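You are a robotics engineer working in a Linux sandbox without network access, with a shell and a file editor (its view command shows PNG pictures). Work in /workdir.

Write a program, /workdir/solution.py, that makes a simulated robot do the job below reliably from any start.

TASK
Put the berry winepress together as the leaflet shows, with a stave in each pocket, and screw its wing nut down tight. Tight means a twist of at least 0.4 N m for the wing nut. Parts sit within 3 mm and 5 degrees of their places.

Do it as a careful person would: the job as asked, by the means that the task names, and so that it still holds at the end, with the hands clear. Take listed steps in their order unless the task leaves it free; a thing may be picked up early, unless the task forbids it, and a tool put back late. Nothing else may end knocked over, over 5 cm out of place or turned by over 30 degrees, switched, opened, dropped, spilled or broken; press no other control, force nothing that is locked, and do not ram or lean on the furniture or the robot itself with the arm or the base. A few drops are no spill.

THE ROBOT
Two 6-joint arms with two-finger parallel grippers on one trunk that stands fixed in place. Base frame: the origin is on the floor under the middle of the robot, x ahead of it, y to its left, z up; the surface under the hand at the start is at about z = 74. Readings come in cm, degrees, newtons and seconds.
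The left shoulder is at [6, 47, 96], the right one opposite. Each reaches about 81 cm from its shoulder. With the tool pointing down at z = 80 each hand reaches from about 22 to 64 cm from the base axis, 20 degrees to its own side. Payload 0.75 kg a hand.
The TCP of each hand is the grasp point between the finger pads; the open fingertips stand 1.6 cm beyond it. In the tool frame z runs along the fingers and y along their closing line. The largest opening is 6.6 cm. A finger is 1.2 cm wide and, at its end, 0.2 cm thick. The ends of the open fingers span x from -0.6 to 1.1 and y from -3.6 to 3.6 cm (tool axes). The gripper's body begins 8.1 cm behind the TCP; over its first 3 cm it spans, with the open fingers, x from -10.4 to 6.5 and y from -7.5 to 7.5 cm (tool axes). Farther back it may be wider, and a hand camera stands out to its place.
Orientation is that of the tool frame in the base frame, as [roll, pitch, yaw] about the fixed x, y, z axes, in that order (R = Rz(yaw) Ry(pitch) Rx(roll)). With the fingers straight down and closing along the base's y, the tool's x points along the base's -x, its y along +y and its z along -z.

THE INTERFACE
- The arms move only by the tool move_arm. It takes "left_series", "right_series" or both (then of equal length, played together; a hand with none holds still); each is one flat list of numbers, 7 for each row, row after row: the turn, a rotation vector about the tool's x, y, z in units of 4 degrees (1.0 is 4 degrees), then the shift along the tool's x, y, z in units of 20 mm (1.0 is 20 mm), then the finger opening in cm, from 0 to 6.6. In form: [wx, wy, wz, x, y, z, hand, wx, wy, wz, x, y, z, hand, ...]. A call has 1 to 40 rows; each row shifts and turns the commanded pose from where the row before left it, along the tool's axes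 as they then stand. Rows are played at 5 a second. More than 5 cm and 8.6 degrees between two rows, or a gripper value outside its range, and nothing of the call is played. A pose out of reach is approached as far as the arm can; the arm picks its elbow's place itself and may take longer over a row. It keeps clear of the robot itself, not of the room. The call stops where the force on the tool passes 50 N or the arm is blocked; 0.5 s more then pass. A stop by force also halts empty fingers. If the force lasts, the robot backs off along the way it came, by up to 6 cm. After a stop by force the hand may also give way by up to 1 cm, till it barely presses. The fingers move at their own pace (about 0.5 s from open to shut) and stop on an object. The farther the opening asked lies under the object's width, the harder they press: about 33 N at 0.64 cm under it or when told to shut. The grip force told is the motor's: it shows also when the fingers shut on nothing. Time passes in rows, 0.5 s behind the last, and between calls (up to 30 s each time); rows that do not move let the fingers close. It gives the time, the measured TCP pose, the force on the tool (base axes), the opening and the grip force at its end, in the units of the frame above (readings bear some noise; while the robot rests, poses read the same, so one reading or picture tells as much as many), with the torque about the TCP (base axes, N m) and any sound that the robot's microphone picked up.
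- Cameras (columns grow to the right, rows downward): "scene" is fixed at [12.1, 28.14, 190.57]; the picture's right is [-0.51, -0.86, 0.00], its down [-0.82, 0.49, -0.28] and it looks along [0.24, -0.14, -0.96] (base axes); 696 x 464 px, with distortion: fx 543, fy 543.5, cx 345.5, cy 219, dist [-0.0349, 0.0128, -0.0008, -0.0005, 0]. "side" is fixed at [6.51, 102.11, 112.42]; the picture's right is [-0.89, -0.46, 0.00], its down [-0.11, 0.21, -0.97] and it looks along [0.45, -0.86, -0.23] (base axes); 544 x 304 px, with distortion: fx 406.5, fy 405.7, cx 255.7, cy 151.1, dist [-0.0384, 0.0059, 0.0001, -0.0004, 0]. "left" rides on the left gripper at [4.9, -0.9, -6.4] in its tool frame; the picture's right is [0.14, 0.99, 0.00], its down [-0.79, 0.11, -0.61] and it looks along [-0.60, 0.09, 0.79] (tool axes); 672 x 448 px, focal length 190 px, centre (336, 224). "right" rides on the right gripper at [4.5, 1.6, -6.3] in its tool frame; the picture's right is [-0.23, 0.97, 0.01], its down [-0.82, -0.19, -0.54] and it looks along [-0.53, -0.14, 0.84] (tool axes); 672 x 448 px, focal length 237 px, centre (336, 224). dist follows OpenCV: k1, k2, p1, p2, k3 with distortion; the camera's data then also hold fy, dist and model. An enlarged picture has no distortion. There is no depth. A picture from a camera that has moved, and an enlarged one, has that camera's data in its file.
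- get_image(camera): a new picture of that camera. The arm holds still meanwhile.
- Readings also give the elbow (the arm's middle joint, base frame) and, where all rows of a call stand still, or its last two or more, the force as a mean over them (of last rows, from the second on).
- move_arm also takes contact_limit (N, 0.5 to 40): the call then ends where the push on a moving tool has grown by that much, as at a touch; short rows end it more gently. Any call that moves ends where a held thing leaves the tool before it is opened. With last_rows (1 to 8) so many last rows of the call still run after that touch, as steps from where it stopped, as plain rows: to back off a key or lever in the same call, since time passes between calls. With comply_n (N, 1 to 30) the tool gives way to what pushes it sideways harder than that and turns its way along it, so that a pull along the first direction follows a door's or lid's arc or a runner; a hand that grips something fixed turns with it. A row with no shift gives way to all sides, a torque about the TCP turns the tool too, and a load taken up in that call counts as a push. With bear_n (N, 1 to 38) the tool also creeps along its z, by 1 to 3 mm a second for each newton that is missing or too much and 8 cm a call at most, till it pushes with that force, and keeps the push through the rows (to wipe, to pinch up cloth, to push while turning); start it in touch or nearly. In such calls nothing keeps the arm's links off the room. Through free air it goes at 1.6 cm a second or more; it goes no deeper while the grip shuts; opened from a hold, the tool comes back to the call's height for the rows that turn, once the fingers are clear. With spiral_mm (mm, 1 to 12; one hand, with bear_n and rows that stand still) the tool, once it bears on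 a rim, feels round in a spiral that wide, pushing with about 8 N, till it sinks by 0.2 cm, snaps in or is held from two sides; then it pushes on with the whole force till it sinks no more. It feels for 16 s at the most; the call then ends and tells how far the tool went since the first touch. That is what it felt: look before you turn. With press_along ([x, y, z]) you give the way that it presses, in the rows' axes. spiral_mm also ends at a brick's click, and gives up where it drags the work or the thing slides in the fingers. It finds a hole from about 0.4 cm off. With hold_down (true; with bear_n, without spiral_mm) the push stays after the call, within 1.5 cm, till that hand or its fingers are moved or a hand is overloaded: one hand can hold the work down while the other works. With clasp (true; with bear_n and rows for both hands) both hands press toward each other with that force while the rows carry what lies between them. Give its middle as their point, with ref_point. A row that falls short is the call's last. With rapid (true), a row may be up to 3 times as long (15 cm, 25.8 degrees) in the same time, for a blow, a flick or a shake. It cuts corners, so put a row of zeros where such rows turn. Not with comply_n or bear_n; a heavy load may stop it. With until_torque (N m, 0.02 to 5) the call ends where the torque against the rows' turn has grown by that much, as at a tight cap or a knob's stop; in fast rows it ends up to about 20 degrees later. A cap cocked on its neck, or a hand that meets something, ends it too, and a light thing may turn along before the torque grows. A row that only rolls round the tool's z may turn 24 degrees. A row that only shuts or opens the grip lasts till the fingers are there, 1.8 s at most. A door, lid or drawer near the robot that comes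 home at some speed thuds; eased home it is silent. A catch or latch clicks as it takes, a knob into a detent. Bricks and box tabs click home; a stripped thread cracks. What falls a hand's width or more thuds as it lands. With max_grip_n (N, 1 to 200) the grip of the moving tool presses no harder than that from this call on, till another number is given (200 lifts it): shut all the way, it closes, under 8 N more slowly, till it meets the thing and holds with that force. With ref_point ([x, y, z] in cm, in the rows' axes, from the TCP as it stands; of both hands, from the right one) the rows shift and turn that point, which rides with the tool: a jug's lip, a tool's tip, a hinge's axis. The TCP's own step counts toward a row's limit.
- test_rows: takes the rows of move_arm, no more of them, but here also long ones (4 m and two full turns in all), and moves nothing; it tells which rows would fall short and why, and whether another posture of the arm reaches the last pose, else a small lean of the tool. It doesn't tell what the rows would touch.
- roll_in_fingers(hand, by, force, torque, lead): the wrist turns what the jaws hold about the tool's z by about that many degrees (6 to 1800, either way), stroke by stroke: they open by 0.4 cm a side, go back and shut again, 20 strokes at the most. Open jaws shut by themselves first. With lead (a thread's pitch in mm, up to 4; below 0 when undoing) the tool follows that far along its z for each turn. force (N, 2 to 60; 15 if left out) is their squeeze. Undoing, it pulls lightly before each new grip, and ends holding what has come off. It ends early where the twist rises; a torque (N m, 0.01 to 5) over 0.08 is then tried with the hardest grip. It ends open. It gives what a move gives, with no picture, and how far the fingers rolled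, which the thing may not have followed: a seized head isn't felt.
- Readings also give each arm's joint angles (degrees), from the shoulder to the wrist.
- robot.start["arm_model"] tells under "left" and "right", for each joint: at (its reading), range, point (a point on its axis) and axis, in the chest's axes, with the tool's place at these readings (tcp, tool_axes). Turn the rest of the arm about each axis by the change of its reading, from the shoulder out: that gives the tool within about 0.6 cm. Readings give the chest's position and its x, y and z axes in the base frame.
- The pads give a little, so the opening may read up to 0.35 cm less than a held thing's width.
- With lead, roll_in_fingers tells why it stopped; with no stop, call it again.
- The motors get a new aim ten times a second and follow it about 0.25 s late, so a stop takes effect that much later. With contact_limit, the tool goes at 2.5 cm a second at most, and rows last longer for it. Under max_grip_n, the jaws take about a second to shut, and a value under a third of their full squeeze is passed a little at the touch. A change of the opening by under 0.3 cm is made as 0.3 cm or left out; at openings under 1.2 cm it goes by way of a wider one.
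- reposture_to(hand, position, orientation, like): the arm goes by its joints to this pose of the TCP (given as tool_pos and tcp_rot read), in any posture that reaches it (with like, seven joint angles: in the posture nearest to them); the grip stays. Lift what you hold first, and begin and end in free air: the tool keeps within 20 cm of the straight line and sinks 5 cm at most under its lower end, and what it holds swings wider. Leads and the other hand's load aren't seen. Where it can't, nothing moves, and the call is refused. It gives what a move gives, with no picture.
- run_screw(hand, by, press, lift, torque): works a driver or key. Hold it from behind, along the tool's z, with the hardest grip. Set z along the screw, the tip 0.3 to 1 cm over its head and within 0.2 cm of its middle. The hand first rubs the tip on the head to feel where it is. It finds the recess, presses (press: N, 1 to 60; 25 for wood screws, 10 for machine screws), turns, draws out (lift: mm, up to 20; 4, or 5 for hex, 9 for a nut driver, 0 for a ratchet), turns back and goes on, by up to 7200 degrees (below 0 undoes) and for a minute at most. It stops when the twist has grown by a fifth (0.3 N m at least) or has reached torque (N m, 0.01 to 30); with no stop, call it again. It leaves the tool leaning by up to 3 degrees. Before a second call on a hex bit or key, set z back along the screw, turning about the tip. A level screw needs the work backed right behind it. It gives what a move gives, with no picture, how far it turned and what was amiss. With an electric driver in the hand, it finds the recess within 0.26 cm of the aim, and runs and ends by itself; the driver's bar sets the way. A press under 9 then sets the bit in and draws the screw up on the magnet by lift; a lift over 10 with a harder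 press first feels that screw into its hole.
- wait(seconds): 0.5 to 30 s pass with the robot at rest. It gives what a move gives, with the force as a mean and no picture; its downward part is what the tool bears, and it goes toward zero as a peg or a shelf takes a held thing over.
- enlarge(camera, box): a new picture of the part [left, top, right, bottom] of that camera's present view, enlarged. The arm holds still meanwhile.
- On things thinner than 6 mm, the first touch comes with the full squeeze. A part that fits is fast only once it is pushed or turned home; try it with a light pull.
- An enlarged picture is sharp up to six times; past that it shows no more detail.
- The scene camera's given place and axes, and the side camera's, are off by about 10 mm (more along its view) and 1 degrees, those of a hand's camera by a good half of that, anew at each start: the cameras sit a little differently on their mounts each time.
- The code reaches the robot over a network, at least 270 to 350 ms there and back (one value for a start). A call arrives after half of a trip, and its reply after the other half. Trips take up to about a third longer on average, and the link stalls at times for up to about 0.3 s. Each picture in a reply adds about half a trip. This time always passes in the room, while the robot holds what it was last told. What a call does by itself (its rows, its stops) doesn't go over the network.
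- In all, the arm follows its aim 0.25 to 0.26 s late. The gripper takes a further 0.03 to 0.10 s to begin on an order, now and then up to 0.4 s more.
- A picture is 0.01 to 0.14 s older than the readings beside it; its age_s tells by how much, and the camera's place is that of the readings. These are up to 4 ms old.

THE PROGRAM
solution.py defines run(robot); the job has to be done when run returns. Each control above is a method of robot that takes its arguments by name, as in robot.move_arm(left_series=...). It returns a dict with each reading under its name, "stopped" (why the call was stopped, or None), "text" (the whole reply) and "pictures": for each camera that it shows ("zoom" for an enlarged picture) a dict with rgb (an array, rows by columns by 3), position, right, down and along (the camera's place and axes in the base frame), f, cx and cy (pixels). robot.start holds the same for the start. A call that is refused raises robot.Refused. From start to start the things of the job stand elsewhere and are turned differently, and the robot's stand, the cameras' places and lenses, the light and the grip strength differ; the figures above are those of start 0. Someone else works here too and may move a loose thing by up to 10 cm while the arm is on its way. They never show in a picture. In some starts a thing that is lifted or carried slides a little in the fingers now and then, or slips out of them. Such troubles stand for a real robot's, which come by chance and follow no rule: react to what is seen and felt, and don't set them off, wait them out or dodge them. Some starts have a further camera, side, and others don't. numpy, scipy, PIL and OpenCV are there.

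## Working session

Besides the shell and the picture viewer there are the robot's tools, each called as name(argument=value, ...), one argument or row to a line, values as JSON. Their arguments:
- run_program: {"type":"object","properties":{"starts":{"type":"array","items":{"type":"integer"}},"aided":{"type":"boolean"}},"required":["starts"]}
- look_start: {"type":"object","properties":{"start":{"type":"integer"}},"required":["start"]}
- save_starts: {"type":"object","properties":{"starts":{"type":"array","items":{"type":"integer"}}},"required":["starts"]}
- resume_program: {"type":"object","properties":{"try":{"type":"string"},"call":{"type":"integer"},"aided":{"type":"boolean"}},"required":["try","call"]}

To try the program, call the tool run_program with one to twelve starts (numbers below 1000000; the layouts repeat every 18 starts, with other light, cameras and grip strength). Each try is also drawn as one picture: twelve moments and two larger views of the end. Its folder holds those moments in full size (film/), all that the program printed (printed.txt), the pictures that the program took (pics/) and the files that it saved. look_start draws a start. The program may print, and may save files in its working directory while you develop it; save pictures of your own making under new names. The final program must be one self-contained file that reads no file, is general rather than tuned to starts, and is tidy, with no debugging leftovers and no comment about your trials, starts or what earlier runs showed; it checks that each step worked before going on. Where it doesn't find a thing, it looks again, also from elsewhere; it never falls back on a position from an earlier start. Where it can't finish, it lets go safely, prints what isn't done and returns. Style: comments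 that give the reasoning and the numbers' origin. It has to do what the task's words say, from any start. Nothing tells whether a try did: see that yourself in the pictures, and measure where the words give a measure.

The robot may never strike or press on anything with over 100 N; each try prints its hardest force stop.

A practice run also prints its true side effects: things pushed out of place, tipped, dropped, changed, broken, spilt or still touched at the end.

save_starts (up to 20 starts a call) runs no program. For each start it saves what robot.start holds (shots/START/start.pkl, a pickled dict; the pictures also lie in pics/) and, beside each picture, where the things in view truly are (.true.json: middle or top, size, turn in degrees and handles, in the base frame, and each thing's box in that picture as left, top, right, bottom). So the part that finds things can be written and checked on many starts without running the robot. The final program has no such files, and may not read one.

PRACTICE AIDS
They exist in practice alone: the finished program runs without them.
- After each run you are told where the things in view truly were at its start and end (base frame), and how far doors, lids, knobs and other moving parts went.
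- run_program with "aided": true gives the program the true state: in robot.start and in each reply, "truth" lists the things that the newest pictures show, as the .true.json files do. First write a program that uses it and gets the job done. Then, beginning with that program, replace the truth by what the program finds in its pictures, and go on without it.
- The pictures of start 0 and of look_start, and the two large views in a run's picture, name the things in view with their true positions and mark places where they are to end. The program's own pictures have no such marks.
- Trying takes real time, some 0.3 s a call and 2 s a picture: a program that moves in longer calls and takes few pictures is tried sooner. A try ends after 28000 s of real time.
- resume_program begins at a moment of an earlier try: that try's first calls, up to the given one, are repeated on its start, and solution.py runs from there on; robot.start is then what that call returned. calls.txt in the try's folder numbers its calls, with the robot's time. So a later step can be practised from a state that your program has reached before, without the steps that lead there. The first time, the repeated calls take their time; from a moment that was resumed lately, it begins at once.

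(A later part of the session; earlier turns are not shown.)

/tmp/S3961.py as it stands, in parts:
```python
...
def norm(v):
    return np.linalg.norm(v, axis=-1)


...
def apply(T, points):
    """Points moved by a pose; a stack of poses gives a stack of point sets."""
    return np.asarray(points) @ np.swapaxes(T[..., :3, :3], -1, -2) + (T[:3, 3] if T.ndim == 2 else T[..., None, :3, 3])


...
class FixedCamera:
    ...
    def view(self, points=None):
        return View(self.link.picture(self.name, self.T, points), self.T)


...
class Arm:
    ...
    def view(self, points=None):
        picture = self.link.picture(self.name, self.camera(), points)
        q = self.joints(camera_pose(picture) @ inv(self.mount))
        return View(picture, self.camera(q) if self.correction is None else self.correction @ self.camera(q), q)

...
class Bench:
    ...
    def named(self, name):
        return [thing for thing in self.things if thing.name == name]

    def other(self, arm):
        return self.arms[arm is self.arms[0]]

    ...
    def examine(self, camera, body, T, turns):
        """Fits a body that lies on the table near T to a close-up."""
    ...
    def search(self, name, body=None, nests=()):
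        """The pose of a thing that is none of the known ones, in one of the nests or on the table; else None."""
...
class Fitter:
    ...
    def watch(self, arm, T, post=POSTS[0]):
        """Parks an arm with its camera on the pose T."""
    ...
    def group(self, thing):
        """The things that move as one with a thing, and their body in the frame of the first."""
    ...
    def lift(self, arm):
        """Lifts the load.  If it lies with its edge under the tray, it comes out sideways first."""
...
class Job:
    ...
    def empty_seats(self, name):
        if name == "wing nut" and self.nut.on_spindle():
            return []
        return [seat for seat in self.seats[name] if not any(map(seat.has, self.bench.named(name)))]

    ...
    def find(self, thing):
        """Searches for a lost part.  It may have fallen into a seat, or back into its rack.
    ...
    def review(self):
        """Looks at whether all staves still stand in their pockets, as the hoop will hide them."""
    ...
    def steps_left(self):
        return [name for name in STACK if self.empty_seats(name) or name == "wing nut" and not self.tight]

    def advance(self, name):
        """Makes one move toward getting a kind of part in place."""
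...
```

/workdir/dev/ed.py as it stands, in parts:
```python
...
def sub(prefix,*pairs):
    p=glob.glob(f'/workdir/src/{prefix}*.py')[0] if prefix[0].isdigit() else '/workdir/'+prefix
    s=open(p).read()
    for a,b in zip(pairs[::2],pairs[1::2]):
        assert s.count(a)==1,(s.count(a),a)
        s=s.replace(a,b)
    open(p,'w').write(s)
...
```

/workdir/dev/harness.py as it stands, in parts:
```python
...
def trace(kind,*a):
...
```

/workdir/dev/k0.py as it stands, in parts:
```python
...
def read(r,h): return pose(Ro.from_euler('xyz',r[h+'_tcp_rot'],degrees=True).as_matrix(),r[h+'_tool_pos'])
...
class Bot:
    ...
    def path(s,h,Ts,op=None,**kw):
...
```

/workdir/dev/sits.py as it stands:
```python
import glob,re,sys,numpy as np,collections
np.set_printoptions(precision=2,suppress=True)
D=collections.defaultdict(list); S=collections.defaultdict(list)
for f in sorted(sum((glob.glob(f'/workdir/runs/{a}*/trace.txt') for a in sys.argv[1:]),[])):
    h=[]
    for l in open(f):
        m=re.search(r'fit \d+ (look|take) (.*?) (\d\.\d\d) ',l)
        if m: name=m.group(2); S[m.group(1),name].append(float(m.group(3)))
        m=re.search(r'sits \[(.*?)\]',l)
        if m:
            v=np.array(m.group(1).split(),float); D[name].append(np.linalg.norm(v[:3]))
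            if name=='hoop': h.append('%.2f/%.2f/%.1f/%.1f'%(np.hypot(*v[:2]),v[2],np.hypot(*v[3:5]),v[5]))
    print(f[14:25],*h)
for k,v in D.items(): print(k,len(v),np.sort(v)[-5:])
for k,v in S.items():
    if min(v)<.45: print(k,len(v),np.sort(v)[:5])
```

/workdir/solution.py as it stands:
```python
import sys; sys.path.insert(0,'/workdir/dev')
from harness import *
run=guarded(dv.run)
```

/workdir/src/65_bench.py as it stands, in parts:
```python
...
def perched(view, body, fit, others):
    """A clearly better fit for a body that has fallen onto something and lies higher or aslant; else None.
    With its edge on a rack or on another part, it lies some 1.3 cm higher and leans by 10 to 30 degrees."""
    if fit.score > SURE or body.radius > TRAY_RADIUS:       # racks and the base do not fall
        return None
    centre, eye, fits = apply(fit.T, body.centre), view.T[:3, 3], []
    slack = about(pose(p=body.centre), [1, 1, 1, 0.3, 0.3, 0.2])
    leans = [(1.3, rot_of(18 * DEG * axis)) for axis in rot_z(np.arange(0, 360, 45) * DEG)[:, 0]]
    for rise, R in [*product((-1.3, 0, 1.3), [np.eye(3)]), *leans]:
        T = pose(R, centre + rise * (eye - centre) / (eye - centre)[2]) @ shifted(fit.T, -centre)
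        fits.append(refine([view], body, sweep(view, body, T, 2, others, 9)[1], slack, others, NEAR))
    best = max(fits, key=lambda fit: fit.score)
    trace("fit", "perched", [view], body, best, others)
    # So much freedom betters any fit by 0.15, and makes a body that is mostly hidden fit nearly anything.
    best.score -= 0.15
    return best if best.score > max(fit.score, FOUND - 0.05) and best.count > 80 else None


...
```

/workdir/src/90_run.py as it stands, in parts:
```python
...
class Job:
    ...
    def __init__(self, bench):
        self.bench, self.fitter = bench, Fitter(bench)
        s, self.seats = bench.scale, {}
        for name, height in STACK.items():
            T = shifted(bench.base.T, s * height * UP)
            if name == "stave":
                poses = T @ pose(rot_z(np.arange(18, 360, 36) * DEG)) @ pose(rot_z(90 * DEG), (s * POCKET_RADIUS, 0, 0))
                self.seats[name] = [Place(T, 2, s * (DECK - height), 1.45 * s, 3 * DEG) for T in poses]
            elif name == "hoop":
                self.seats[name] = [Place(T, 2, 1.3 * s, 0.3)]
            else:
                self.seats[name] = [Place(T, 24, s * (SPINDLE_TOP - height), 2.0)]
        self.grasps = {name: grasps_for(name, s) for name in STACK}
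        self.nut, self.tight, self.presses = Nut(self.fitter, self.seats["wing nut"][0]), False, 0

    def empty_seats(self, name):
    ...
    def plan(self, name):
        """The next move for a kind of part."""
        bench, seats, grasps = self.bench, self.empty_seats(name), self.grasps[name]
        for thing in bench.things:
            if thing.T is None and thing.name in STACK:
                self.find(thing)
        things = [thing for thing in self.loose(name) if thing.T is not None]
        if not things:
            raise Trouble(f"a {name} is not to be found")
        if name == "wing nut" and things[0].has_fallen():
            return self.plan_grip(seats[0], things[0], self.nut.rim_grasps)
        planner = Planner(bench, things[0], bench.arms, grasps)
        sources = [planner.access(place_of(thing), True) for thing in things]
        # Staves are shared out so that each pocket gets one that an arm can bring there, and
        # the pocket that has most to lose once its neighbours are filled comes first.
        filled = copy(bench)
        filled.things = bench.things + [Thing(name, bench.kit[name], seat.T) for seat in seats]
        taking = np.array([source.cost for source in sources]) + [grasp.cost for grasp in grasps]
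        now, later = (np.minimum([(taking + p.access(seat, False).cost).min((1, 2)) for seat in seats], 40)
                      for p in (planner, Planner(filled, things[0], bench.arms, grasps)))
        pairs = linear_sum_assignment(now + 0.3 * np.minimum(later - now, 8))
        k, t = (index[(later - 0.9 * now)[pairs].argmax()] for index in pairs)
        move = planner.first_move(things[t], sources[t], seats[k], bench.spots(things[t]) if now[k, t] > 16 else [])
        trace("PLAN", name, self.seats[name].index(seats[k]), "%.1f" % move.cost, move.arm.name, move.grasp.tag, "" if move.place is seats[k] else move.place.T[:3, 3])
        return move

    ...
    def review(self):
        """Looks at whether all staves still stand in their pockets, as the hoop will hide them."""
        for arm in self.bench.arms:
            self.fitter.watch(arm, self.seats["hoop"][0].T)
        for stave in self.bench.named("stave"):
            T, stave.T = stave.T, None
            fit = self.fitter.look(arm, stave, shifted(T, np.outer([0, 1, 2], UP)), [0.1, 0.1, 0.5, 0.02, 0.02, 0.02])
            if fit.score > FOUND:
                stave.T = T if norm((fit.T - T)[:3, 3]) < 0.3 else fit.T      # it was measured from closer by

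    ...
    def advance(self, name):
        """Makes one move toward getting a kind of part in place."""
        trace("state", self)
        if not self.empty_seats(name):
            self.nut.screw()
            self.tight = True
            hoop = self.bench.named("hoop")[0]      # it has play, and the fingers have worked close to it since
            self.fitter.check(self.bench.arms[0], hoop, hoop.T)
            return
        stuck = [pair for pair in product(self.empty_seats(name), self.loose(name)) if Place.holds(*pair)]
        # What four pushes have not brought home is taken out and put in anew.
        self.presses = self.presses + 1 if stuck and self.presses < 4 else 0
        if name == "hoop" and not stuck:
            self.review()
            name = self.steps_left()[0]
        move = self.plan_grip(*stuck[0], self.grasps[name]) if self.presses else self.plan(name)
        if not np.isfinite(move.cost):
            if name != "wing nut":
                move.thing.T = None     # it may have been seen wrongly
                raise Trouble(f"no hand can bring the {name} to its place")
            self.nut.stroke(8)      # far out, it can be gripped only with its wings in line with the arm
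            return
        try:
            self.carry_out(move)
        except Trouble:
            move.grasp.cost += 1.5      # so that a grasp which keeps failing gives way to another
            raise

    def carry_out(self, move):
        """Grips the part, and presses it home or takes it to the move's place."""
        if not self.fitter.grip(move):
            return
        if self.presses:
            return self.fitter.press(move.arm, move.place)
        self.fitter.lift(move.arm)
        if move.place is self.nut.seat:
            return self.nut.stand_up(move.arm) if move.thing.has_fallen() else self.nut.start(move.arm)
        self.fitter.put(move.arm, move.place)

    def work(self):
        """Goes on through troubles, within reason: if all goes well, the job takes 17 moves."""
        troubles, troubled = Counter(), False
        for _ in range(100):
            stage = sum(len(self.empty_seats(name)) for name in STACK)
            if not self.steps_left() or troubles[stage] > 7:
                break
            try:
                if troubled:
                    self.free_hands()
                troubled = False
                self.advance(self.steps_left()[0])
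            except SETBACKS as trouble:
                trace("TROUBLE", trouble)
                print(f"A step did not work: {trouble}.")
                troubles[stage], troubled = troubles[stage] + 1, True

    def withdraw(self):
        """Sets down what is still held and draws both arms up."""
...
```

```bash
cd /workdir && python -c "
import cv2,numpy as np
ims=[cv2.imread('runs/056_start111/fits/%03d.jpg'%n) for n in (151,152)]
cv2.imwrite('/tmp/a.png',np.vstack(ims))"; python - <<'E'
import re,glob,numpy as np
# review scores = runs of 10 consecutive 'look stave' fits
S=[]
for f in glob.glob('/workdir/runs/056*/trace.txt')+glob.glob('/workdir/runs/049*/trace.txt'):
    L=open(f).read().split('\n'); run=[]
    for l in L:
        m=re.search(r'fit \d+ look stave (\S+) (\d+)',l)
        if m: run.append(float(m.group(1)))
        else:
            if len(run)>=10: S.append((f.split('/')[-2],sorted(run)[:3])); break
            run=[]
for s in sorted(S): print(s)
E
```

```text
('049_start100', [0.79, 0.8, 0.83])
('049_start101', [0.74, 0.78, 0.84])
('049_start90', [0.57, 0.74, 0.77])
('049_start91', [0.6, 0.62, 0.8])
('049_start92', [0.67, 0.7, 0.78])
('049_start93', [0.64, 0.82, 0.86])
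('049_start94', [0.69, 0.73, 0.77])
('049_start95', [0.79, 0.82, 0.85])
('049_start96', [0.7, 0.82, 0.83])
('049_start97', [0.77, 0.79, 0.84])
('049_start98', [0.6, 0.63, 0.75])
('049_start99', [0.66, 0.76, 0.79])
('056_start108', [0.57, 0.76, 0.8])
('056_start109', [0.63, 0.7, 0.78])
('056_start110', [0.62, 0.72, 0.75])
('056_start111', [0.41, 0.44, 0.55])
('056_start112', [0.76, 0.77, 0.79])
('056_start113', [0.8, 0.82, 0.84])
('056_start114', [0.65, 0.74, 0.78])
('056_start115', [0.74, 0.78, 0.8])
('056_start116', [0.65, 0.73, 0.79])
('056_start117', [0.74, 0.86, 0.86])
('056_start118', [0.73, 0.73, 0.76])
('056_start119', [0.65, 0.81, 0.82])
```

View /tmp/a.png

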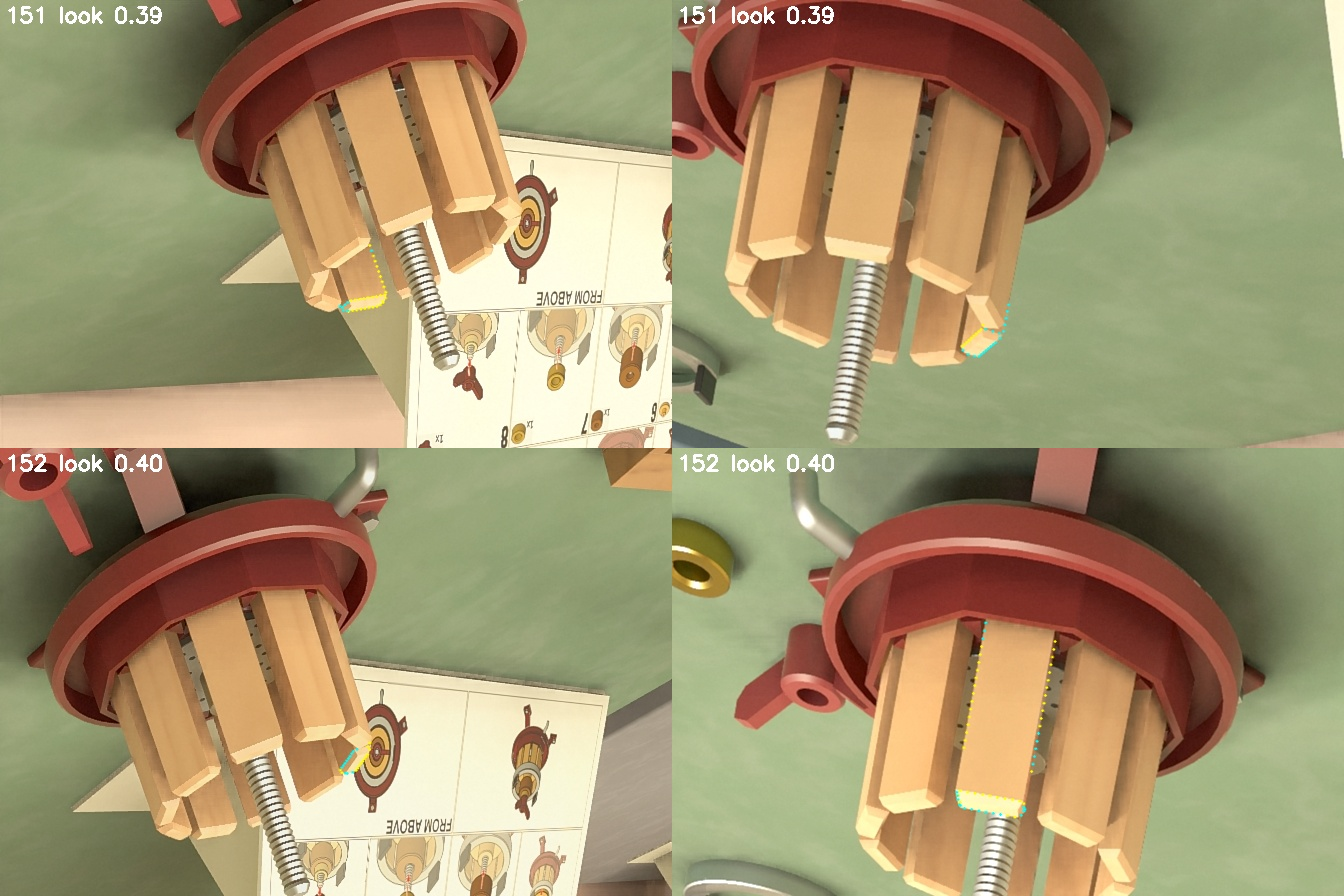

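```bash
cd /workdir && grep -A45 -m1 "PLAN hoop" runs/056_start118/trace.txt | cut -c1-150 | grep -v "state saved"; echo; tail -22 runs/056_start118/trace.txt | cut -c1-150; python dev/sits.py 056 2>&1 | head -30
```

```text
[473] PLAN hoop 0 3.2 left (0, 41, 0, 0.5, 0) 
[476]   fit 120 take hoop 0.75 384 [54.06 15.28 75.11] yaw 60.4 lean 0.0 sd [0.04 0.04 0.04]
[476]   moved by [ 0.01  0.01 -0.06 -0.   -0.    0.  ]
[480]    settle 2 [-0.    0.05  0.1 ] [0.02 0.02 0.15]
[480]   gripped 0.53 0.47 [ 0.16 -0.06  0.12]
[482]   travel left crowding 0.1 (9, 75)
[485]   fit 121 look hoop 0.52 648 [54.92 -1.88 91.04] yaw -8.4 lean 1.9 sd [0.04 0.04 0.03]
[485]   slid [ 0.44  0.    0.56 -0.79 -0.05  1.09] 0.52 [0.04 0.04 0.03]
[485]   travel left crowding 0.0 (9, 65)
[488]   fit 122 look hoop 0.54 633 [54.95 -1.52 91.33] yaw -7.9 lean 1.4 sd [0.04 0.04 0.03]
[488]   slid [ 0.02  0.03  0.02 -0.15  0.04  0.03] 0.54 [0.04 0.04 0.03]
[488]   over place: lift 7.6 fall 0.00
[496]    settle 6 [-0.03  0.2  -0.59] [-0.03 -0.06 -0.02]
[496]   fit 123 look hoop 0.58 617 [55.04 -1.89 86.49] yaw -7.7 lean 0.2 sd [0.04 0.04 0.03]
[496]   slid [-0.01 -0.01 -0.07 -0.16  0.04  0.05] 0.58 [0.04 0.04 0.03]
[497]   down 0.13 [0.18 0.08 0.66] [0.8, -1.3, 5.3]
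[498]   down -0.52 [0.37 0.01 0.53] [0.3, 0.0, 8.3]
[501]   fit 124 look hoop 0.66 570 [55.29 -1.85 85.35] yaw -8.4 lean 1.2 sd [0.04 0.04 0.03]
[501]   slid [-0.    0.01 -0.02  0.97  1.71 -0.2 ] 0.66 [0.04 0.04 0.03]
[507]   fit 125 look hoop 0.64 713 [55.27 -1.93 84.74] yaw -9.0 lean 0.3 sd [0.03 0.04 0.03]
[507]   sits [ 0.18 -0.07  0.01  0.07  0.27 -1.24]
[507] PRESS hoop 1.8 right (180, 41, 0, 0.5, 0) [ 0.07 -5.57  2.8 ]
[511]   fit 126 anchor base 0.61 575 [55.09 -1.78 75.09] yaw -7.8 lean 0.0 sd [0.08 0.1  0.07]
[516]   fit 127 look hoop 0.72 743 [55.22 -1.96 84.72] yaw 170.8 lean 0.2 sd [0.04 0.04 0.03]
[516]   sits [ 0.04  0.04 -0.02  0.18  0.09 -0.14]
[516] PLAN pressing plate 0 3.4 right (0, 41, 0, 3.4, 0) 
[516]   travel right crowding 0.0 (9, 89)
[518]   fit 128 take pressing plate 0.81 208 [37.97 -1.42 75.1 ] yaw 120.0 lean 0.0 sd [0.05 0.04 0.04]
[518]   moved by [-0.11  0.08 -0.07 -0.    0.   -0.  ]
[518]   travel right crowding 0.1 (9, 65)
[523]    settle 3 [ 0.13 -0.05  0.04] [-0.08  0.05  0.1 ]
[523]   gripped 3.3 3.42 [-0.01  0.08  0.09]
[525]   travel right crowding 0.1 (9, 75)
[528]   fit 129 look pressing plate 0.82 501 [55.19 -1.81 92.2 ] yaw 67.1 lean 0.4 sd [0.04 0.04 0.03]
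[528]   slid [-0.03  0.04  0.07 -0.29  0.11  0.29] 0.82 [0.04 0.04 0.03]
[528]   over place: lift 10.2 fall 0.69
[532]    settle 2 [ 0.06 -0.07 -0.35] [ 0.02 -0.07 -0.14]
[532]   fit 130 look pressing plate 0.80 492 [55.14 -1.94 91.11] yaw 66.9 lean 0.2 sd [0.04 0.04 0.03]
[532]   slid [ 0.03 -0.02  0.01  0.    0.09 -0.  ] 0.8 [0.04 0.04 0.03]
[533]   down 7.47 [-0.01 -0.07  7.4 ] [-0.6, -1.7, 4.1]
[534]   down 5.87 [-0.05  0.01  5.83] [5.6, 4.2, 6.3]
[535]   down 4.27 [-0.05 -0.    4.35] [3.9, 1.9, 5.5]
[536]   down 2.67 [0.02 0.01 2.73] [4.7, 3.2, 4.0]
[537]   down 1.07 [0.05 0.01 1.12] [5.6, 3.3, 5.0]

[870]   push 208 lag 7.2 force 23
[871]   push 202 lag 9.6 force 25
[872]   push 200 lag 15.2 force 28
[876]   fit 169 look wing nut 0.42 358 [55.04 -1.81 89.24] yaw -173.6 lean 0.2 sd [0.04 0.04 0.04]
[876]   nut height 0.008 yaw -173.6
[876]   twist left 6.0 17
[880]   fit 170 anchor base 0.55 464 [55.09 -1.84 75.26] yaw -7.8 lean 0.1 sd [0.07 0.12 0.07]
[886]    settle 1 [0.03 0.01 0.25] [0.03 0.01 0.25]
[886]   torque 0.59 [15.4, -22.2, -0.2] 2.78
[887]   torque 0.73 [15.1, -22.2, -0.8] 2.78
[888]   torque 0.96 [16.8, -23.3, -0.8] 2.78
[889]   torque 1.16 [14.2, -21.7, -0.3] 2.8
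[893]   fit 171 look wing nut 0.65 326 [55.08 -1.81 89.21] yaw 171.6 lean 0.0 sd [0.04 0.04 0.03]
[893]   nut height -0.013 yaw 171.6
[897]   fit 172 look hoop 0.71 632 [55.27 -1.97 84.75] yaw 170.8 lean 0.3 sd [0.03 0.04 0.03]
[897]   sits [-0.05  0.    0.03 -0.12 -0.13 -0.01]
[897] state saved at t 1865.0
[897] PRESS hoop 1.8 right (180, 41, 0, 0.5, 0) [ 0.07 -5.61  2.81]
[901]   fit 173 anchor base 0.61 514 [55.11 -1.79 75.1 ] yaw -7.8 lean 0.0 sd [0.09 0.11 0.07]
[906]   fit 174 look hoop 0.75 679 [55.23 -1.95 84.74] yaw 170.9 lean 0.2 sd [0.04 0.04 0.03]
[906]   sits [ 0.04 -0.01 -0.01  0.1   0.14  0.07]
[912] END t 1920.2 [] 16 [ 0.3  -0.16 -0.16] ['hoop 0.28 0']
056_start10 0.22/0.43/1.6/-0.6 0.03/-0.00/0.1/0.1 0.16/0.12/1.2/-1.6 0.02/-0.01/0.1/-0.0 0.17/0.11/1.2/-1.6 0.02/-0.01/0.0/-0.0 0.23/0.11/1.3/0.6 0.02/-0.01/0.1/-0.1 0.19/0.06/0.7/-0.6 0.03/-0.00/0.1/-0.2
056_start10 0.07/0.08/0.6/-0.8 0.01/-0.01/0.2/-0.2
056_start11 0.25/0.01/0.3/-0.2 0.02/-0.01/0.0/-0.0 0.06/0.01/0.3/-0.4 0.03/0.05/0.4/0.0
056_start11
056_start11 0.37/0.39/2.9/-0.7 0.04/-0.01/0.1/0.1 0.25/0.27/1.4/1.9 0.03/-0.00/0.0/-0.0 0.04/0.01/0.3/0.5 0.05/-0.01/0.0/0.0
056_start11 0.26/0.03/0.7/-1.0 0.01/0.01/0.0/-0.0 0.02/-0.01/0.1/-1.0 0.02/-0.02/0.1/0.0
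056_start11 0.22/0.06/0.6/0.1 0.01/0.00/0.0/0.0 0.08/0.02/0.1/0.8 0.03/0.01/0.1/-0.0
056_start11 0.16/0.11/1.6/-0.1 0.02/-0.00/0.0/0.0 0.10/0.02/0.3/0.3 0.02/-0.00/0.1/-0.1
056_start11 0.12/0.31/2.1/-0.3 0.01/-0.02/0.1/-0.1 0.04/-0.00/0.4/-0.4 0.03/0.03/0.0/0.0
056_start11 0.20/0.22/2.1/-1.2 0.01/0.01/0.1/0.1 0.09/0.01/0.4/-0.3 0.02/-0.00/0.1/0.0
056_start11 0.19/0.01/0.3/-1.2 0.06/-0.02/0.2/-0.1 0.05/0.03/0.2/-0.0 0.04/-0.01/0.2/0.1
056_start11 0.06/0.01/0.2/-1.2 0.05/-0.01/0.2/-0.2
drain disc 12 [0.08 0.08 0.08 0.09 0.11]
stave 212 [0.35 0.36 0.36 0.36 0.36]
hoop 48 [0.3  0.33 0.36 0.48 0.54]
pressing plate 12 [0.07 0.09 0.09 0.1  0.29]
spacer block 11 [0.08 0.08 0.09 0.09 0.14]
thrust collar 12 [0.08 0.08 0.09 0.09 0.32]
wing nut 12 [0.25 0.28 0.29 0.35 0.39]
('look', 'stave') 1198 [0.33 0.33 0.34 0.34 0.34]
('take', 'pressing plate') 13 [0.03 0.76 0.77 0.79 0.81]
('look', 'spacer block') 45 [0.44 0.46 0.47 0.48 0.48]
('look', 'thrust collar') 48 [0.3  0.34 0.34 0.35 0.36]
('look', 'wing nut') 201 [0.36 0.36 0.37 0.37 0.38]
```

```bash
cd /workdir && awk -F'[][]' '$2>=462 && $2<=630' runs/056_start108/trace.txt | grep -v "look stave\|state saved\|anchor" | cut -c1-150 | head -110
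```

```text
[462] PLAN hoop 0 2.5 left (0, 24, 0, 0.5, 0) 
[465]   fit 114 take hoop 0.75 325 [35.94 15.07 74.08] yaw -71.5 lean 0.1 sd [0.05 0.04 0.05]
[465]   moved by [-0.06 -0.02 -0.06 -0.    0.    0.  ]
[471]    settle 4 [ 0.09 -0.05  0.23] [ 0.07 -0.06  0.11]
[471]   gripped 0.56 0.49 [ 0.05 -0.07  0.11]
[473] !! move_arm ['stopped in row 2 (left hand): the held thing left the tool; the commanded pose is now the measured one'] [[-4.6, 3.0, 0.5], [-1.4,
[473] TROUBLE stopped in row 2 (left hand): the held thing left the tool
[505]   fit 126 examine hoop 0.17 505 [54.15  8.66 84.2 ] yaw 41.1 lean 0.0 sd [0.08 0.29 0.64]
[505]   fit 127 perched hoop 0.18 473 [52.56 10.31 85.15] yaw 42.8 lean 20.9 sd [0.07 0.53 0.53]
[506]   fit 128 examine hoop 0.79 492 [35.93 15.32 73.99] yaw 109.5 lean 0.1 sd [0.06 0.04 0.18]
[506] PLAN hoop 0 3.1 left (0, 12, 0, 0.5, 0) 
[512]   fit 130 take hoop 0.73 355 [35.88 15.36 74.05] yaw -70.6 lean 0.0 sd [0.04 0.04 0.04]
[512]   moved by [-0.02 -0.02 -0.08 -0.    0.   -0.  ]
[516]    settle 2 [0.09 0.01 0.07] [0.04 0.04 0.03]
[516]   gripped 0.56 0.49 [0.06 0.02 0.02]
[518]   travel left crowding 0.0 (9, 84)
[521]   fit 131 look hoop 0.59 552 [54.93  9.06 91.62] yaw 2.1 lean 1.4 sd [0.04 0.04 0.03]
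[521]   slid [ 0.08 -0.02  0.14 -1.24 -0.12  0.28] 0.59 [0.04 0.04 0.03]
[521]   over place: lift 7.9 fall 0.00
[526]    settle 3 [-0.14  0.21 -0.75] [ 0.08  0.06 -0.17]
[526]   fit 132 look hoop 0.62 524 [55.1   8.92 85.93] yaw 1.8 lean 0.6 sd [0.04 0.04 0.03]
[526]   slid [-0.09  0.03 -0.21  0.02 -0.5  -0.09] 0.62 [0.04 0.04 0.03]
[528]    settle 1 [-0.01  0.03 -0.15] [-0.01  0.03 -0.15]
[528]   down 0.18 [ 0.08 -0.03  0.73] [4.9, -5.0, 8.7]
[529]   down -0.54 [ 0.04 -0.1   0.4 ] [8.2, -7.9, 14.8]
[532]   fit 133 look hoop 0.64 475 [54.91  8.72 84.63] yaw 1.5 lean 1.4 sd [0.04 0.04 0.03]
[532]   slid [0.01 0.03 0.   1.35 0.25 0.03] 0.64 [0.04 0.04 0.03]
[537]   fit 134 look hoop 0.69 747 [54.76  8.7  84.52] yaw 1.4 lean 1.6 sd [0.03 0.04 0.03]
[537]   sits [-0.18 -0.12  0.43 -0.98 -1.22 -0.64]
[537] PRESS hoop 0.3 left (180, 48, 0, 0.5, 0) [-0.31 -5.79  3.39]
[541]   fit 135 look hoop 0.70 770 [54.77  8.68 84.52] yaw -178.6 lean 1.7 sd [0.03 0.04 0.03]
[541]   sits [-0.    0.03 -0.    0.14  0.01  0.08]
[547]    settle 4 [0.16 0.06 0.26] [0.01 0.   0.18]
[547]   gripped 0.56 0.49 [ 0.01 -0.07  0.11]
[548]   pressed 0 [-0.19 -0.31  0.5 ] [-0.09 -0.31  0.48] [-15.4, 20.5, 3.1]
[549]   pressed 8 [-0.16 -0.25  0.41] [-0.09 -0.25  0.4 ] [-5.1, 4.2, 6.3]
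[550]   pressed 16 [-0.11 -0.14  0.23] [-0.04 -0.13  0.24] [3.2, -10.8, 13.0]
[551]   pressed 4 [-0.13 -0.12  0.12] [-0.05 -0.1   0.15] [3.8, -8.5, 4.2]
[552]   pressed 0 [-0.16 -0.01  0.18] [-0.09 -0.01  0.19] [13.1, -22.9, -2.4]
[553]   pressed 0 [-0.12  0.02  0.19] [-0.07  0.01  0.18] [-17.6, 20.5, 2.9]
[559]   fit 136 look hoop 0.69 722 [54.88  8.98 84.21] yaw -179.6 lean 1.2 sd [0.03 0.04 0.03]
[559]   sits [ 0.05 -0.15  0.12  0.62  1.   -1.62]
[559] PRESS hoop 0.9 left (180, 48, 0, 0.5, 0) [-0.27 -5.54  3.04]
[563]   fit 137 look hoop 0.72 779 [54.88  9.   84.2 ] yaw -179.7 lean 1.2 sd [0.03 0.04 0.03]
[563]   sits [ 0.01 -0.02 -0.01 -0.01  0.06 -0.04]
[568]    settle 3 [0.2  0.13 0.28] [-0.02 -0.06  0.03]
[568]   gripped 0.56 0.49 [-0.01 -0.13 -0.03]
[569]   pressed 0 [-0.11 -0.05  0.2 ] [-0.07 -0.04  0.21] [-16.5, 22.7, 2.5]
[570]   pressed 8 [-0.09 -0.06  0.2 ] [-0.06 -0.05  0.22] [-7.6, 6.0, 6.7]
[571]   pressed 16 [-0.11 -0.09  0.17] [-0.08 -0.08  0.18] [-11.4, 12.5, 9.2]
[572]   pressed 4 [-0.1  -0.14  0.16] [-0.05 -0.12  0.18] [-18.0, 21.1, 4.7]
[573]   pressed 0 [-0.08 -0.22  0.1 ] [ 0.02 -0.2   0.13] [-1.6, -4.3, 6.5]
[574]   pressed 0 [-0.09 -0.12  0.14] [-0.01 -0.11  0.16] [9.5, -17.4, -3.2]
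[580]   fit 138 look hoop 0.71 715 [54.87  8.98 84.2 ] yaw -179.6 lean 1.2 sd [0.03 0.04 0.03]
[580]   sits [ 0.06 -0.16  0.11  0.7   0.92 -1.6 ]
[580] PRESS hoop 0.7 left (180, 48, 0, 0.5, 0) [-0.27 -5.53  3.04]
[584]   fit 139 look hoop 0.73 765 [54.88  9.01 84.19] yaw -179.7 lean 1.2 sd [0.03 0.04 0.03]
[584]   sits [-0.01 -0.02 -0.01 -0.01  0.03 -0.04]
[590]    settle 4 [0.03 0.11 0.25] [ 0.05  0.01 -0.01]
[590]   gripped 0.56 0.49 [ 0.06 -0.02 -0.04]
[591]   pressed 0 [-0.04 -0.07  0.18] [ 0.   -0.06  0.2 ] [-15.4, 21.1, 3.8]
[592]   pressed 8 [-0.04 -0.06  0.18] [-0.01 -0.05  0.19] [2.5, -4.6, 7.9]
[593]   pressed 16 [-0.05 -0.11  0.14] [ 0.01 -0.1   0.15] [4.6, -9.1, 11.6]
[594]   pressed 4 [-0.13 -0.11  0.01] [-0.06 -0.09  0.04] [5.9, -10.8, 4.1]
[595]   pressed 0 [-0.11 -0.09  0.02] [-0.06 -0.09  0.03] [5.4, -9.9, -0.5]
[596]   pressed 0 [-0.17  0.07  0.11] [-0.15  0.06  0.08] [7.8, -14.3, -4.1]
[602]   fit 140 look hoop 0.67 719 [54.74  8.94 84.2 ] yaw -177.5 lean 1.3 sd [0.03 0.04 0.03]
[602]   sits [ 0.2  -0.12  0.11  0.36  1.3   0.56]
[602] PRESS hoop 1.5 left (180, 48, 0, 0.5, 0) [-0.21 -5.58  3.01]
[606]   fit 141 look hoop 0.72 773 [54.72  8.94 84.19] yaw -177.6 lean 1.4 sd [0.03 0.04 0.03]
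[606]   sits [ 0.02  0.01 -0.01  0.01  0.06 -0.1 ]
[618]    settle 9 [ 0.25 -0.01  0.28] [-0.05 -0.12  0.17]
[618]   gripped 0.56 0.49 [ 0.05 -0.03  0.18]
[619]   pressed 0 [-0.05  0.01  0.17] [-0.03  0.01  0.19] [-14.7, 18.8, 1.8]
[620]   pressed 8 [-0.04 -0.1   0.13] [-0.   -0.09  0.14] [-16.4, 20.4, 5.8]
[621]   pressed 16 [-0.12 -0.14 -0.  ] [-0.07 -0.12  0.03] [9.6, -17.9, 12.8]
[622]   pressed 4 [-0.16 -0.07  0.03] [-0.1  -0.05  0.06] [12.6, -20.9, 1.9]
[623]   pressed 0 [-0.09 -0.1   0.03] [-0.07 -0.08  0.06] [-20.0, 24.1, 2.4]
[624]   pressed 0 [-0.09 -0.04  0.03] [-0.05 -0.04  0.04] [12.9, -22.9, -3.3]
[630]   fit 142 look hoop 0.72 708 [54.91  9.01 84.15] yaw -178.6 lean 0.7 sd [0.03 0.04 0.03]
[630]   sits [ 0.02 -0.19  0.06  0.48  0.46 -0.61]
[630] PLAN pressing plate 0 11.7 right (0, 24, 0, 3.6, 0) [34.6   9.   74.13]
```

```bash
cd /workdir && awk -F'[][]' '$2>=372 && $2<=500' runs/056_start109/trace.txt | grep -v "state saved\|anchor" | cut -c1-130 | awk '/PLAN/{n++} n>=1' | head -100
```

```text
[391] PLAN stave 0 6.3 right (90, 33, 0, 2.3, 1) 
[393]   fit 103 take ? 0.89 371 [ 41.01 -32.52  74.4 ] yaw 62.4 lean 0.1 sd [0.05 0.04 0.05]
[393]   moved by [-0.15  0.03 -0.1  -0.   -0.   -0.  ]
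[397]    settle 2 [ 0.08 -0.04  0.06] [0.06 0.03 0.11]
[397]   gripped 2.18 2.3 [0.08 0.08 0.08]
[399]   travel right crowding 0.1 (9, 82)
[402]   fit 104 look stave 0.73 173 [58.07 -8.27 87.31] yaw -79.6 lean 0.3 sd [0.05 0.04 0.05]
[402]   slid [-0.02  0.    0.09  0.35  0.26 -0.49] 0.73 [0.05 0.04 0.05]
[402]   over place: lift 9.3 fall 1.35
[406]    settle 2 [ 0.09 -0.09  0.08] [ 0.09 -0.09  0.02]
[406]   fit 105 look stave 0.71 73 [57.75 -8.37 80.49] yaw -79.7 lean 1.9 sd [0.06 0.05 0.06]
[406]   slid [-0.11  0.01 -0.14 -0.04  2.04  0.07] 0.71 [0.06 0.05 0.06]
[408]    settle 1 [-0.07 -0.11 -0.13] [-0.07 -0.11 -0.13]
[408]   down 1.48 [0.   0.04 2.07] [-5.9, -4.8, 8.8]
[409]   down 0.76 [0.3  0.18 2.03] [0.6, 1.4, 12.7]
[412]   fit 106 look stave 0.52 86 [58.02 -8.28 79.59] yaw -79.8 lean 0.6 sd [0.06 0.09 0.06]
[412]   slid [-0.08 -0.01 -0.11  0.53 -0.33 -0.13] 0.52 [0.06 0.09 0.06]
[416]    settle 2 [-0.03  0.04 -0.23] [0.04 0.13 0.05]
[416]   fit 107 look stave 0.58 72 [57.53 -8.21 80.3 ] yaw -79.3 lean 3.6 sd [0.06 0.05 0.05]
[416]   slid [-0.01  0.01  0.09  0.04  3.89 -0.02] 0.58 [0.06 0.05 0.05]
[418]    settle 1 [ 0.06 -0.07 -0.13] [ 0.06 -0.07 -0.13]
[418]   down 1.48 [0.08 0.01 2.18] [-0.7, 0.4, 10.4]
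[419]   down 0.65 [0.33 0.11 2.17] [-2.1, 0.1, 12.8]
[422]   fit 108 look stave 0.53 53 [57.64 -8.33 79.73] yaw -79.3 lean 1.6 sd [0.08 0.18 0.06]
[422]   slid [-0.02  0.01 -0.04  0.02  1.52 -0.25] 0.53 [0.08 0.18 0.06]
[426]    settle 2 [ 0.02 -0.14 -0.18] [-0.05  0.01 -0.03]
[426]   fit 109 look stave 0.58 66 [57.73 -8.27 80.24] yaw -79.2 lean 1.0 sd [0.07 0.06 0.05]
[426]   slid [-0.    0.01  0.04 -0.03  1.26 -0.06] 0.58 [0.07 0.06 0.05]
[428]    settle 1 [-0.07 -0.08 -0.15] [-0.07 -0.08 -0.15]
[428]   down 1.5 [0.19 0.13 2.29] [1.3, 1.5, 8.5]
[429]   down 0.56 [0.36 0.16 2.27] [-6.7, -4.5, 14.4]
[432]   fit 110 look stave 0.54 85 [57.9  -8.18 79.96] yaw -79.9 lean 0.6 sd [0.07 0.07 0.05]
[432]   slid [-0.03  0.01 -0.02 -0.02  0.47  0.32] 0.54 [0.07 0.07 0.05]
[436]    settle 2 [ 0.04 -0.08 -0.19] [-0.11  0.03  0.01]
[436]   fit 111 look stave 0.65 68 [57.77 -8.29 80.3 ] yaw -79.6 lean 0.2 sd [0.07 0.06 0.05]
[436]   slid [ 0.03 -0.04 -0.01  0.16  0.05 -0.07] 0.65 [0.07 0.06 0.05]
[437]   down 1.35 [0.09 0.09 2.12] [0.0, 2.5, 9.8]
[438]   down 0.58 [0.45 0.16 2.14] [-1.1, 0.8, 11.8]
[441]   fit 112 look stave 0.51 80 [58.08 -8.38 79.75] yaw -80.0 lean 0.4 sd [0.08 0.09 0.06]
[441]   slid [-0.04  0.01 -0.01 -0.08 -0.23  0.21] 0.51 [0.08 0.09 0.06]
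[441] TROUBLE the stave does not go in
[447]   fit 113 look stave 0.78 184 [ 41.44 -18.35  78.1 ] yaw 30.4 lean 0.7 sd [0.04 0.05 0.03]
[447]   slid [ 0.3   0.07  0.02 -0.54  1.03 -0.17] 0.78 [0.04 0.05 0.03]
[447]   over place: lift 4.0 fall 0.00
[451]    settle 2 [ 0.09 -0.   -0.  ] [-0.03 -0.03 -0.07]
[451]   fit 114 look stave 0.85 188 [ 41.46 -18.02  74.9 ] yaw 29.8 lean 0.2 sd [0.03 0.05 0.03]
[451]   slid [-0.05  0.   -0.03  0.04  0.07  0.07] 0.85 [0.03 0.05 0.03]
[452]   down -0.28 [ 0.12  0.11 -0.01] [2.3, -0.1, 6.3]
[453]   down -0.58 [ 0.16  0.15 -0.01] [3.4, -0.6, 13.4]
[454]   down -0.87 [ 0.2   0.21 -0.  ] [-12.9, -8.7, 15.9]
[457]   fit 115 look stave 0.88 185 [ 41.7  -17.78  74.38] yaw 29.4 lean 0.6 sd [0.03 0.05 0.03]
[457]   slid [ 0.04  0.    0.    0.12 -0.14  0.21] 0.88 [0.03 0.05 0.03]
[462]   fit 116 look stave 0.89 211 [ 41.73 -17.75  74.41] yaw 29.6 lean 0.3 sd [0.03 0.05 0.04]
[462]   sits [ 0.33  0.1  -0.    0.3  -0.17 -0.37]
[463] PLAN stave 0 5.9 right (90, 41, 0, 2.3, 1) 
[465]   fit 117 take stave 0.99 111 [ 41.76 -17.73  74.42] yaw 28.9 lean 0.3 sd [0.04 0.07 0.07]
[465]   moved by [ 0.03  0.    0.01 -0.   -0.   -0.01]
[470]    settle 3 [0.13 0.05 0.06] [ 0.02 -0.    0.08]
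[470]   gripped 2.18 2.3 [0.02 0.01 0.07]
[472]   travel right crowding 0.1 (9, 90)
[476]   fit 118 look stave 0.66 170 [58.2  -8.01 87.33] yaw -78.8 lean 0.4 sd [0.06 0.06 0.06]
[476]   slid [-0.05 -0.02  0.16 -0.26  0.59 -0.57] 0.66 [0.06 0.06 0.06]
[476]   over place: lift 9.3 fall 1.35
[480]    settle 2 [0.05 0.03 0.11] [0.05 0.01 0.21]
[480]   fit 119 look stave 0.63 92 [58.   -8.21 80.4 ] yaw -79.3 lean 0.9 sd [0.06 0.06 0.07]
[480]   slid [ 0.1   0.    0.06 -0.21 -0.66  0.04] 0.63 [0.06 0.06 0.07]
[482]    settle 1 [-0.06  0.05  0.14] [-0.06  0.05  0.14]
[482]   down 1.21 [ 0.04 -0.05  1.58] [-3.8, -4.1, 5.1]
[483]   down 0.98 [ 0.05 -0.03  1.23] [0.5, 0.9, 5.0]
[485]   fit 120 look stave 0.66 68 [58.02 -8.26 79.03] yaw -79.6 lean 0.4 sd [0.07 0.1  0.06]
[485]   slid [-0.1   0.01 -0.05  0.   -0.19  0.04] 0.66 [0.07 0.1  0.06]
[491]   fit 121 look stave 0.88 64 [57.91 -8.24 77.69] yaw -79.6 lean 0.2 sd [0.09 0.17 0.07]
[491]   sits [-0.01  0.01 -0.01  0.01  0.15  0.02]
[497]   fit 123 look stave 0.85 92 [48.92 -7.   77.7 ] yaw 64.8 lean 0.2 sd [0.07 0.06 0.04]
[499]   fit 124 look stave 0.70 88 [ 49.91 -12.58  77.72] yaw -43.5 lean 0.2 sd [0.07 0.09 0.04]
```

```bash
cd /workdir && awk -F'[][]' '$2>=600 && $2<=670' runs/056_start118/trace.txt | grep -v "state saved\|anchor" | cut -c1-130 | awk '/PLAN/{n++} n>=1' | head -36
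```

```text
[609] PLAN wing nut 0 6.3 right (0, 33, 1, 2.8, 0) 
[612]   fit 145 take wing nut 0.64 153 [ 38.94 -42.25  75.12] yaw -178.8 lean 0.0 sd [0.05 0.04 0.09]
[612]   fit 146 perched wing nut 0.79 182 [ 39.24 -42.21  75.12] yaw -178.6 lean 9.1 sd [0.07 0.05 0.11]
[612]   moved by [-0.32 -0.02 -0.04 -0.01  0.16  0.  ]
[616]    settle 2 [0.07 0.03 0.03] [ 0.09  0.02 -0.01]
[616]   gripped 2.78 2.85 [ 0.08  0.03 -0.02]
[621]   fit 147 look wing nut 0.48 265 [55.29 -1.68 93.34] yaw 21.8 lean 6.7 sd [0.06 0.07 0.05]
[621]   slid [-0.14  0.02  0.    0.04  6.14  0.73] 0.48 [0.06 0.07 0.05]
[621] TROUBLE the wing nut cannot be put down as it is held
[626]   fit 148 look wing nut 0.66 288 [ 45.81 -39.79  79.13] yaw 120.5 lean 2.0 sd [0.05 0.04 0.05]
[626]   slid [ 0.13  0.   -0.06  0.64  1.67 -0.22] 0.66 [0.05 0.04 0.05]
[626]   over place: lift 4.0 fall 0.00
[630]    settle 2 [ 0.02  0.01 -0.09] [-0.01 -0.03 -0.07]
[630]   fit 149 look wing nut 0.64 290 [ 45.99 -39.87  75.57] yaw 120.0 lean 0.8 sd [0.05 0.05 0.05]
[630]   slid [ 0.02  0.02  0.04 -0.37  0.72 -0.04] 0.64 [0.05 0.05 0.05]
[631]   down -0.2 [ 0.    0.03 -0.01] [3.1, -2.2, 7.8]
[632]   down -0.49 [ 0.01  0.03 -0.02] [0.6, -1.5, 12.3]
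[633]   down -0.77 [ 0.01  0.04 -0.04] [-2.0, -1.8, 17.1]
[634]   down -1.03 [ 0.03  0.04 -0.05] [-4.3, -3.2, 21.9]
[637]   fit 150 look wing nut 0.63 296 [ 46.02 -39.86  75.15] yaw 119.9 lean 0.3 sd [0.05 0.05 0.05]
[637]   slid [ 0.03 -0.   -0.02  0.2  -0.5   0.16] 0.63 [0.05 0.05 0.05]
[642]   fit 151 look wing nut 0.73 328 [ 45.98 -39.88  75.17] yaw 119.9 lean 0.4 sd [0.04 0.04 0.04]
[642]   sits [ 0.03  0.    0.01 -0.27  0.24 -0.15]
[643] PLAN wing nut 0 2.3 right (0, 41, 0, 2.8, 0) 
[645]   fit 152 take wing nut 0.71 164 [ 45.97 -39.91  75.1 ] yaw 119.8 lean 0.4 sd [0.07 0.04 0.05]
[645]   moved by [-0.02  0.03 -0.07 -0.    0.   -0.  ]
[651]    settle 4 [-0.12  0.   -0.03] [ 0.04  0.02 -0.05]
[651]   gripped 2.78 2.85 [ 0.06  0.02 -0.05]
[657]   fit 153 look wing nut 0.42 231 [55.15 -1.8  93.15] yaw 52.5 lean 0.4 sd [0.08 0.05 0.04]
[657]   slid [-0.02  0.02 -0.06  0.1   0.27 -0.03] 0.42 [0.08 0.05 0.04]
[657]   over place: lift 4.0 fall 0.00
[664]    settle 4 [-0.04 -0.08 -0.31] [ 0.08  0.11 -0.02]
[664]   fit 154 look wing nut 0.41 248 [55.17 -1.67 91.41] yaw 85.3 lean 0.9 sd [0.09 0.05 0.04]
[664]   slid [-0.01  0.02  0.04  0.11 -0.53 -0.16] 0.41 [0.09 0.05 0.04]
[665]   down 0.85 [-0.04 -0.    0.86] [15.2, 8.3, 9.5]
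[667]   fit 155 look wing nut 0.37 247 [55.07 -1.93 90.3 ] yaw 85.8 lean 0.5 sd [0.1  0.05 0.04]
```

```bash
cd /workdir && cat dev/ed.py && python - <<'E'
import sys; sys.path.insert(0,'dev')
from ed import *
sub('65','''        return None
    centre, eye, fits = apply(fit.T, body.centre), view.T[:3, 3], []
''','''        return None
    centre, eye, fits = apply(fit.T, body.centre), view.T[:3, 3], []
    if all(norm(apply(T, other.points) - centre).min() > body.radius + 2 for other, T in others):
        return None     # there is nothing to lie on
''','''betters any fit by 0.15, and makes a body that is mostly hidden fit nearly anything.
    best.score -= 0.15
    return best if best.score > max(fit.score, FOUND - 0.05) and best.count > 80 else None''','''betters any fit by up to 0.2, and makes a body that is mostly hidden fit nearly anything.
    best.score -= 0.2
    return best if best.score > max(fit.score, FOUND - 0.1) and best.count > 80 else None''')
sub('90','''        self.nut, self.tight, self.presses = Nut(self.fitter, self.seats["wing nut"][0]), False, 0
''','''        self.nut, self.tight = Nut(self.fitter, self.seats["wing nut"][0]), False
        self.presses, self.reviewed = 0, False
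''','''        for thing in bench.things:
            if thing.T is None and thing.name in STACK:
                self.find(thing)
''','','''        """Looks at whether all staves still stand in their pockets, as the hoop will hide them."""
        for arm in self.bench.arms:
            self.fitter.watch(arm, self.seats["hoop"][0].T)
        for stave in self.bench.named("stave"):
''','''        """Looks at whether all staves still stand in their pockets, as the hoop will hide them.
        One that does not stand out from its neighbours in the side views is looked at from above."""
        bench, self.reviewed = self.bench, True
        for arm in bench.arms:
            self.fitter.watch(arm, self.seats["hoop"][0].T)
        for stave in bench.named("stave"):
''','''            if fit.score > FOUND:
                stave.T''','''            if fit.score > FOUND or bench.examine(bench.scene, stave.body, fit.T, [0]).score > SURE:
                stave.T''','''        if name == "hoop" and not stuck:
            self.review()
            name = self.steps_left()[0]
''','''        if name == "hoop" and not stuck and not self.reviewed:
            return self.review()
''','''        self.fitter.lift(move.arm)
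''','''        self.reviewed = False
        self.fitter.lift(move.arm)
''','''                troubled = False
                self.advance(self.steps_left()[0])
''','''                troubled = False
                trace("state", self)
                for thing in self.bench.things:
                    if thing.T is None and thing.name in STACK:
                        self.find(thing)
                if self.steps_left():
                    self.advance(self.steps_left()[0])
''','''        trace("state", self)
        if not self.empty_seats(name):''','''        if not self.empty_seats(name):''','takes 17 moves','takes 18 moves')
E
ls runs/056_start111/states | sort -n | head -20 | tr '\n' ' '; cat res.sh; cat dev/droptest.py; cat dr.sh
```

```text
import glob
def sub(prefix,*pairs):
    p=glob.glob(f'/workdir/src/{prefix}*.py')[0] if prefix[0].isdigit() else '/workdir/'+prefix
    s=open(p).read()
    for a,b in zip(pairs[::2],pairs[1::2]):
        assert s.count(a)==1,(s.count(a),a)
        s=s.replace(a,b)
    open(p,'w').write(s)
def cut(prefix,start,end,new):
    p=glob.glob(f'/workdir/src/{prefix}*.py')[0] if prefix[0].isdigit() else '/workdir/'+prefix
    s=open(p).read(); assert s.count(start)==1,(s.count(start),start)
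    i=s.index(start); j=s.index(end,i+1) if end else len(s)
    open(p,'w').write(s[:i]+new+s[j:])
85.pkl 119.pkl 150.pkl 183.pkl 210.pkl 238.pkl 266.pkl 290.pkl 334.pkl 363.pkl 393.pkl 433.pkl 503.pkl 510.pkl 546.pkl 611.pkl 615.pkl 653.pkl 657.pkl 695.pkl #!/bin/bash
sed "s/RUN/$1/; s/CALL/$2/g" ${3:-dev/resume.py} > solution.py
import sys; sys.path.insert(0,'/workdir/dev')
from harness import *
@guarded
def run(robot):
    load_state(robot,'/workdir/runs/RUN/states/CALL.pkl'); J=Job(H.bench); b=H.bench; rng=np.random.default_rng(CALL)
    with_drops(lambda t:rng.uniform(4.5,6.8)); names=list(STACK)[2:]
    for name in names*4:
        t=b.named(name)[0]
        if name not in names: continue
        for _ in range(3):
            try:
                m=J.plan(name)
                if np.isfinite(m.cost): J.carry_out(m)
            except Trouble as e:
                say('TROUBLE',e); J.free_hands()
                if t.T is None: break
        if t.T is not None: say('RES',name,'not dropped'); names.remove(name); continue
        save_state(None); n=H.calls; J.find(t); b.fold(); b.scene.view(); tr=true_of(name,b)
        h=tr and tr[0]['centre'][2]-b.table-t.body.centre[2]
        say('RES',n,name,tr and np.array(tr[0]['centre'][:2]),tr and 'h %.1f tilt %d'%(h,tr[0]['tilt']),None if t.T is None or not tr else apply(t.T,t.body.centre)-tr[0]['centre'])
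        if t.T is None or not tr or h>.5 or tr[0]['tilt']>5:
            names.remove(name)
            if not tr: b.things.remove(t)
            else: t.T=pose(p=np.array(tr[0]['centre'])-t.body.centre)
#!/bin/bash
grep -E "RES|INJECT|TROUBLE" runs/$1*/trace.txt | grep -v injected | cut -d' ' -f2- | awk '/INJECT/{sub(/INJECT [a-z ]*/,""); p=$0; next}{print p,$0; p=""}' | tr -s ' ' | cut -c1-120 | head -${2:-30}
```

```bash
cd /workdir && ./res.sh 056_start111 546 && cat solution.py
```

```text
import sys; sys.path.insert(0,'/workdir/dev')
from harness import *
@guarded
def run(robot):
    load_state(robot,'/workdir/runs/056_start111/states/546.pkl'); J=Job(H.bench); J.work(); J.withdraw(); judge(J)
```

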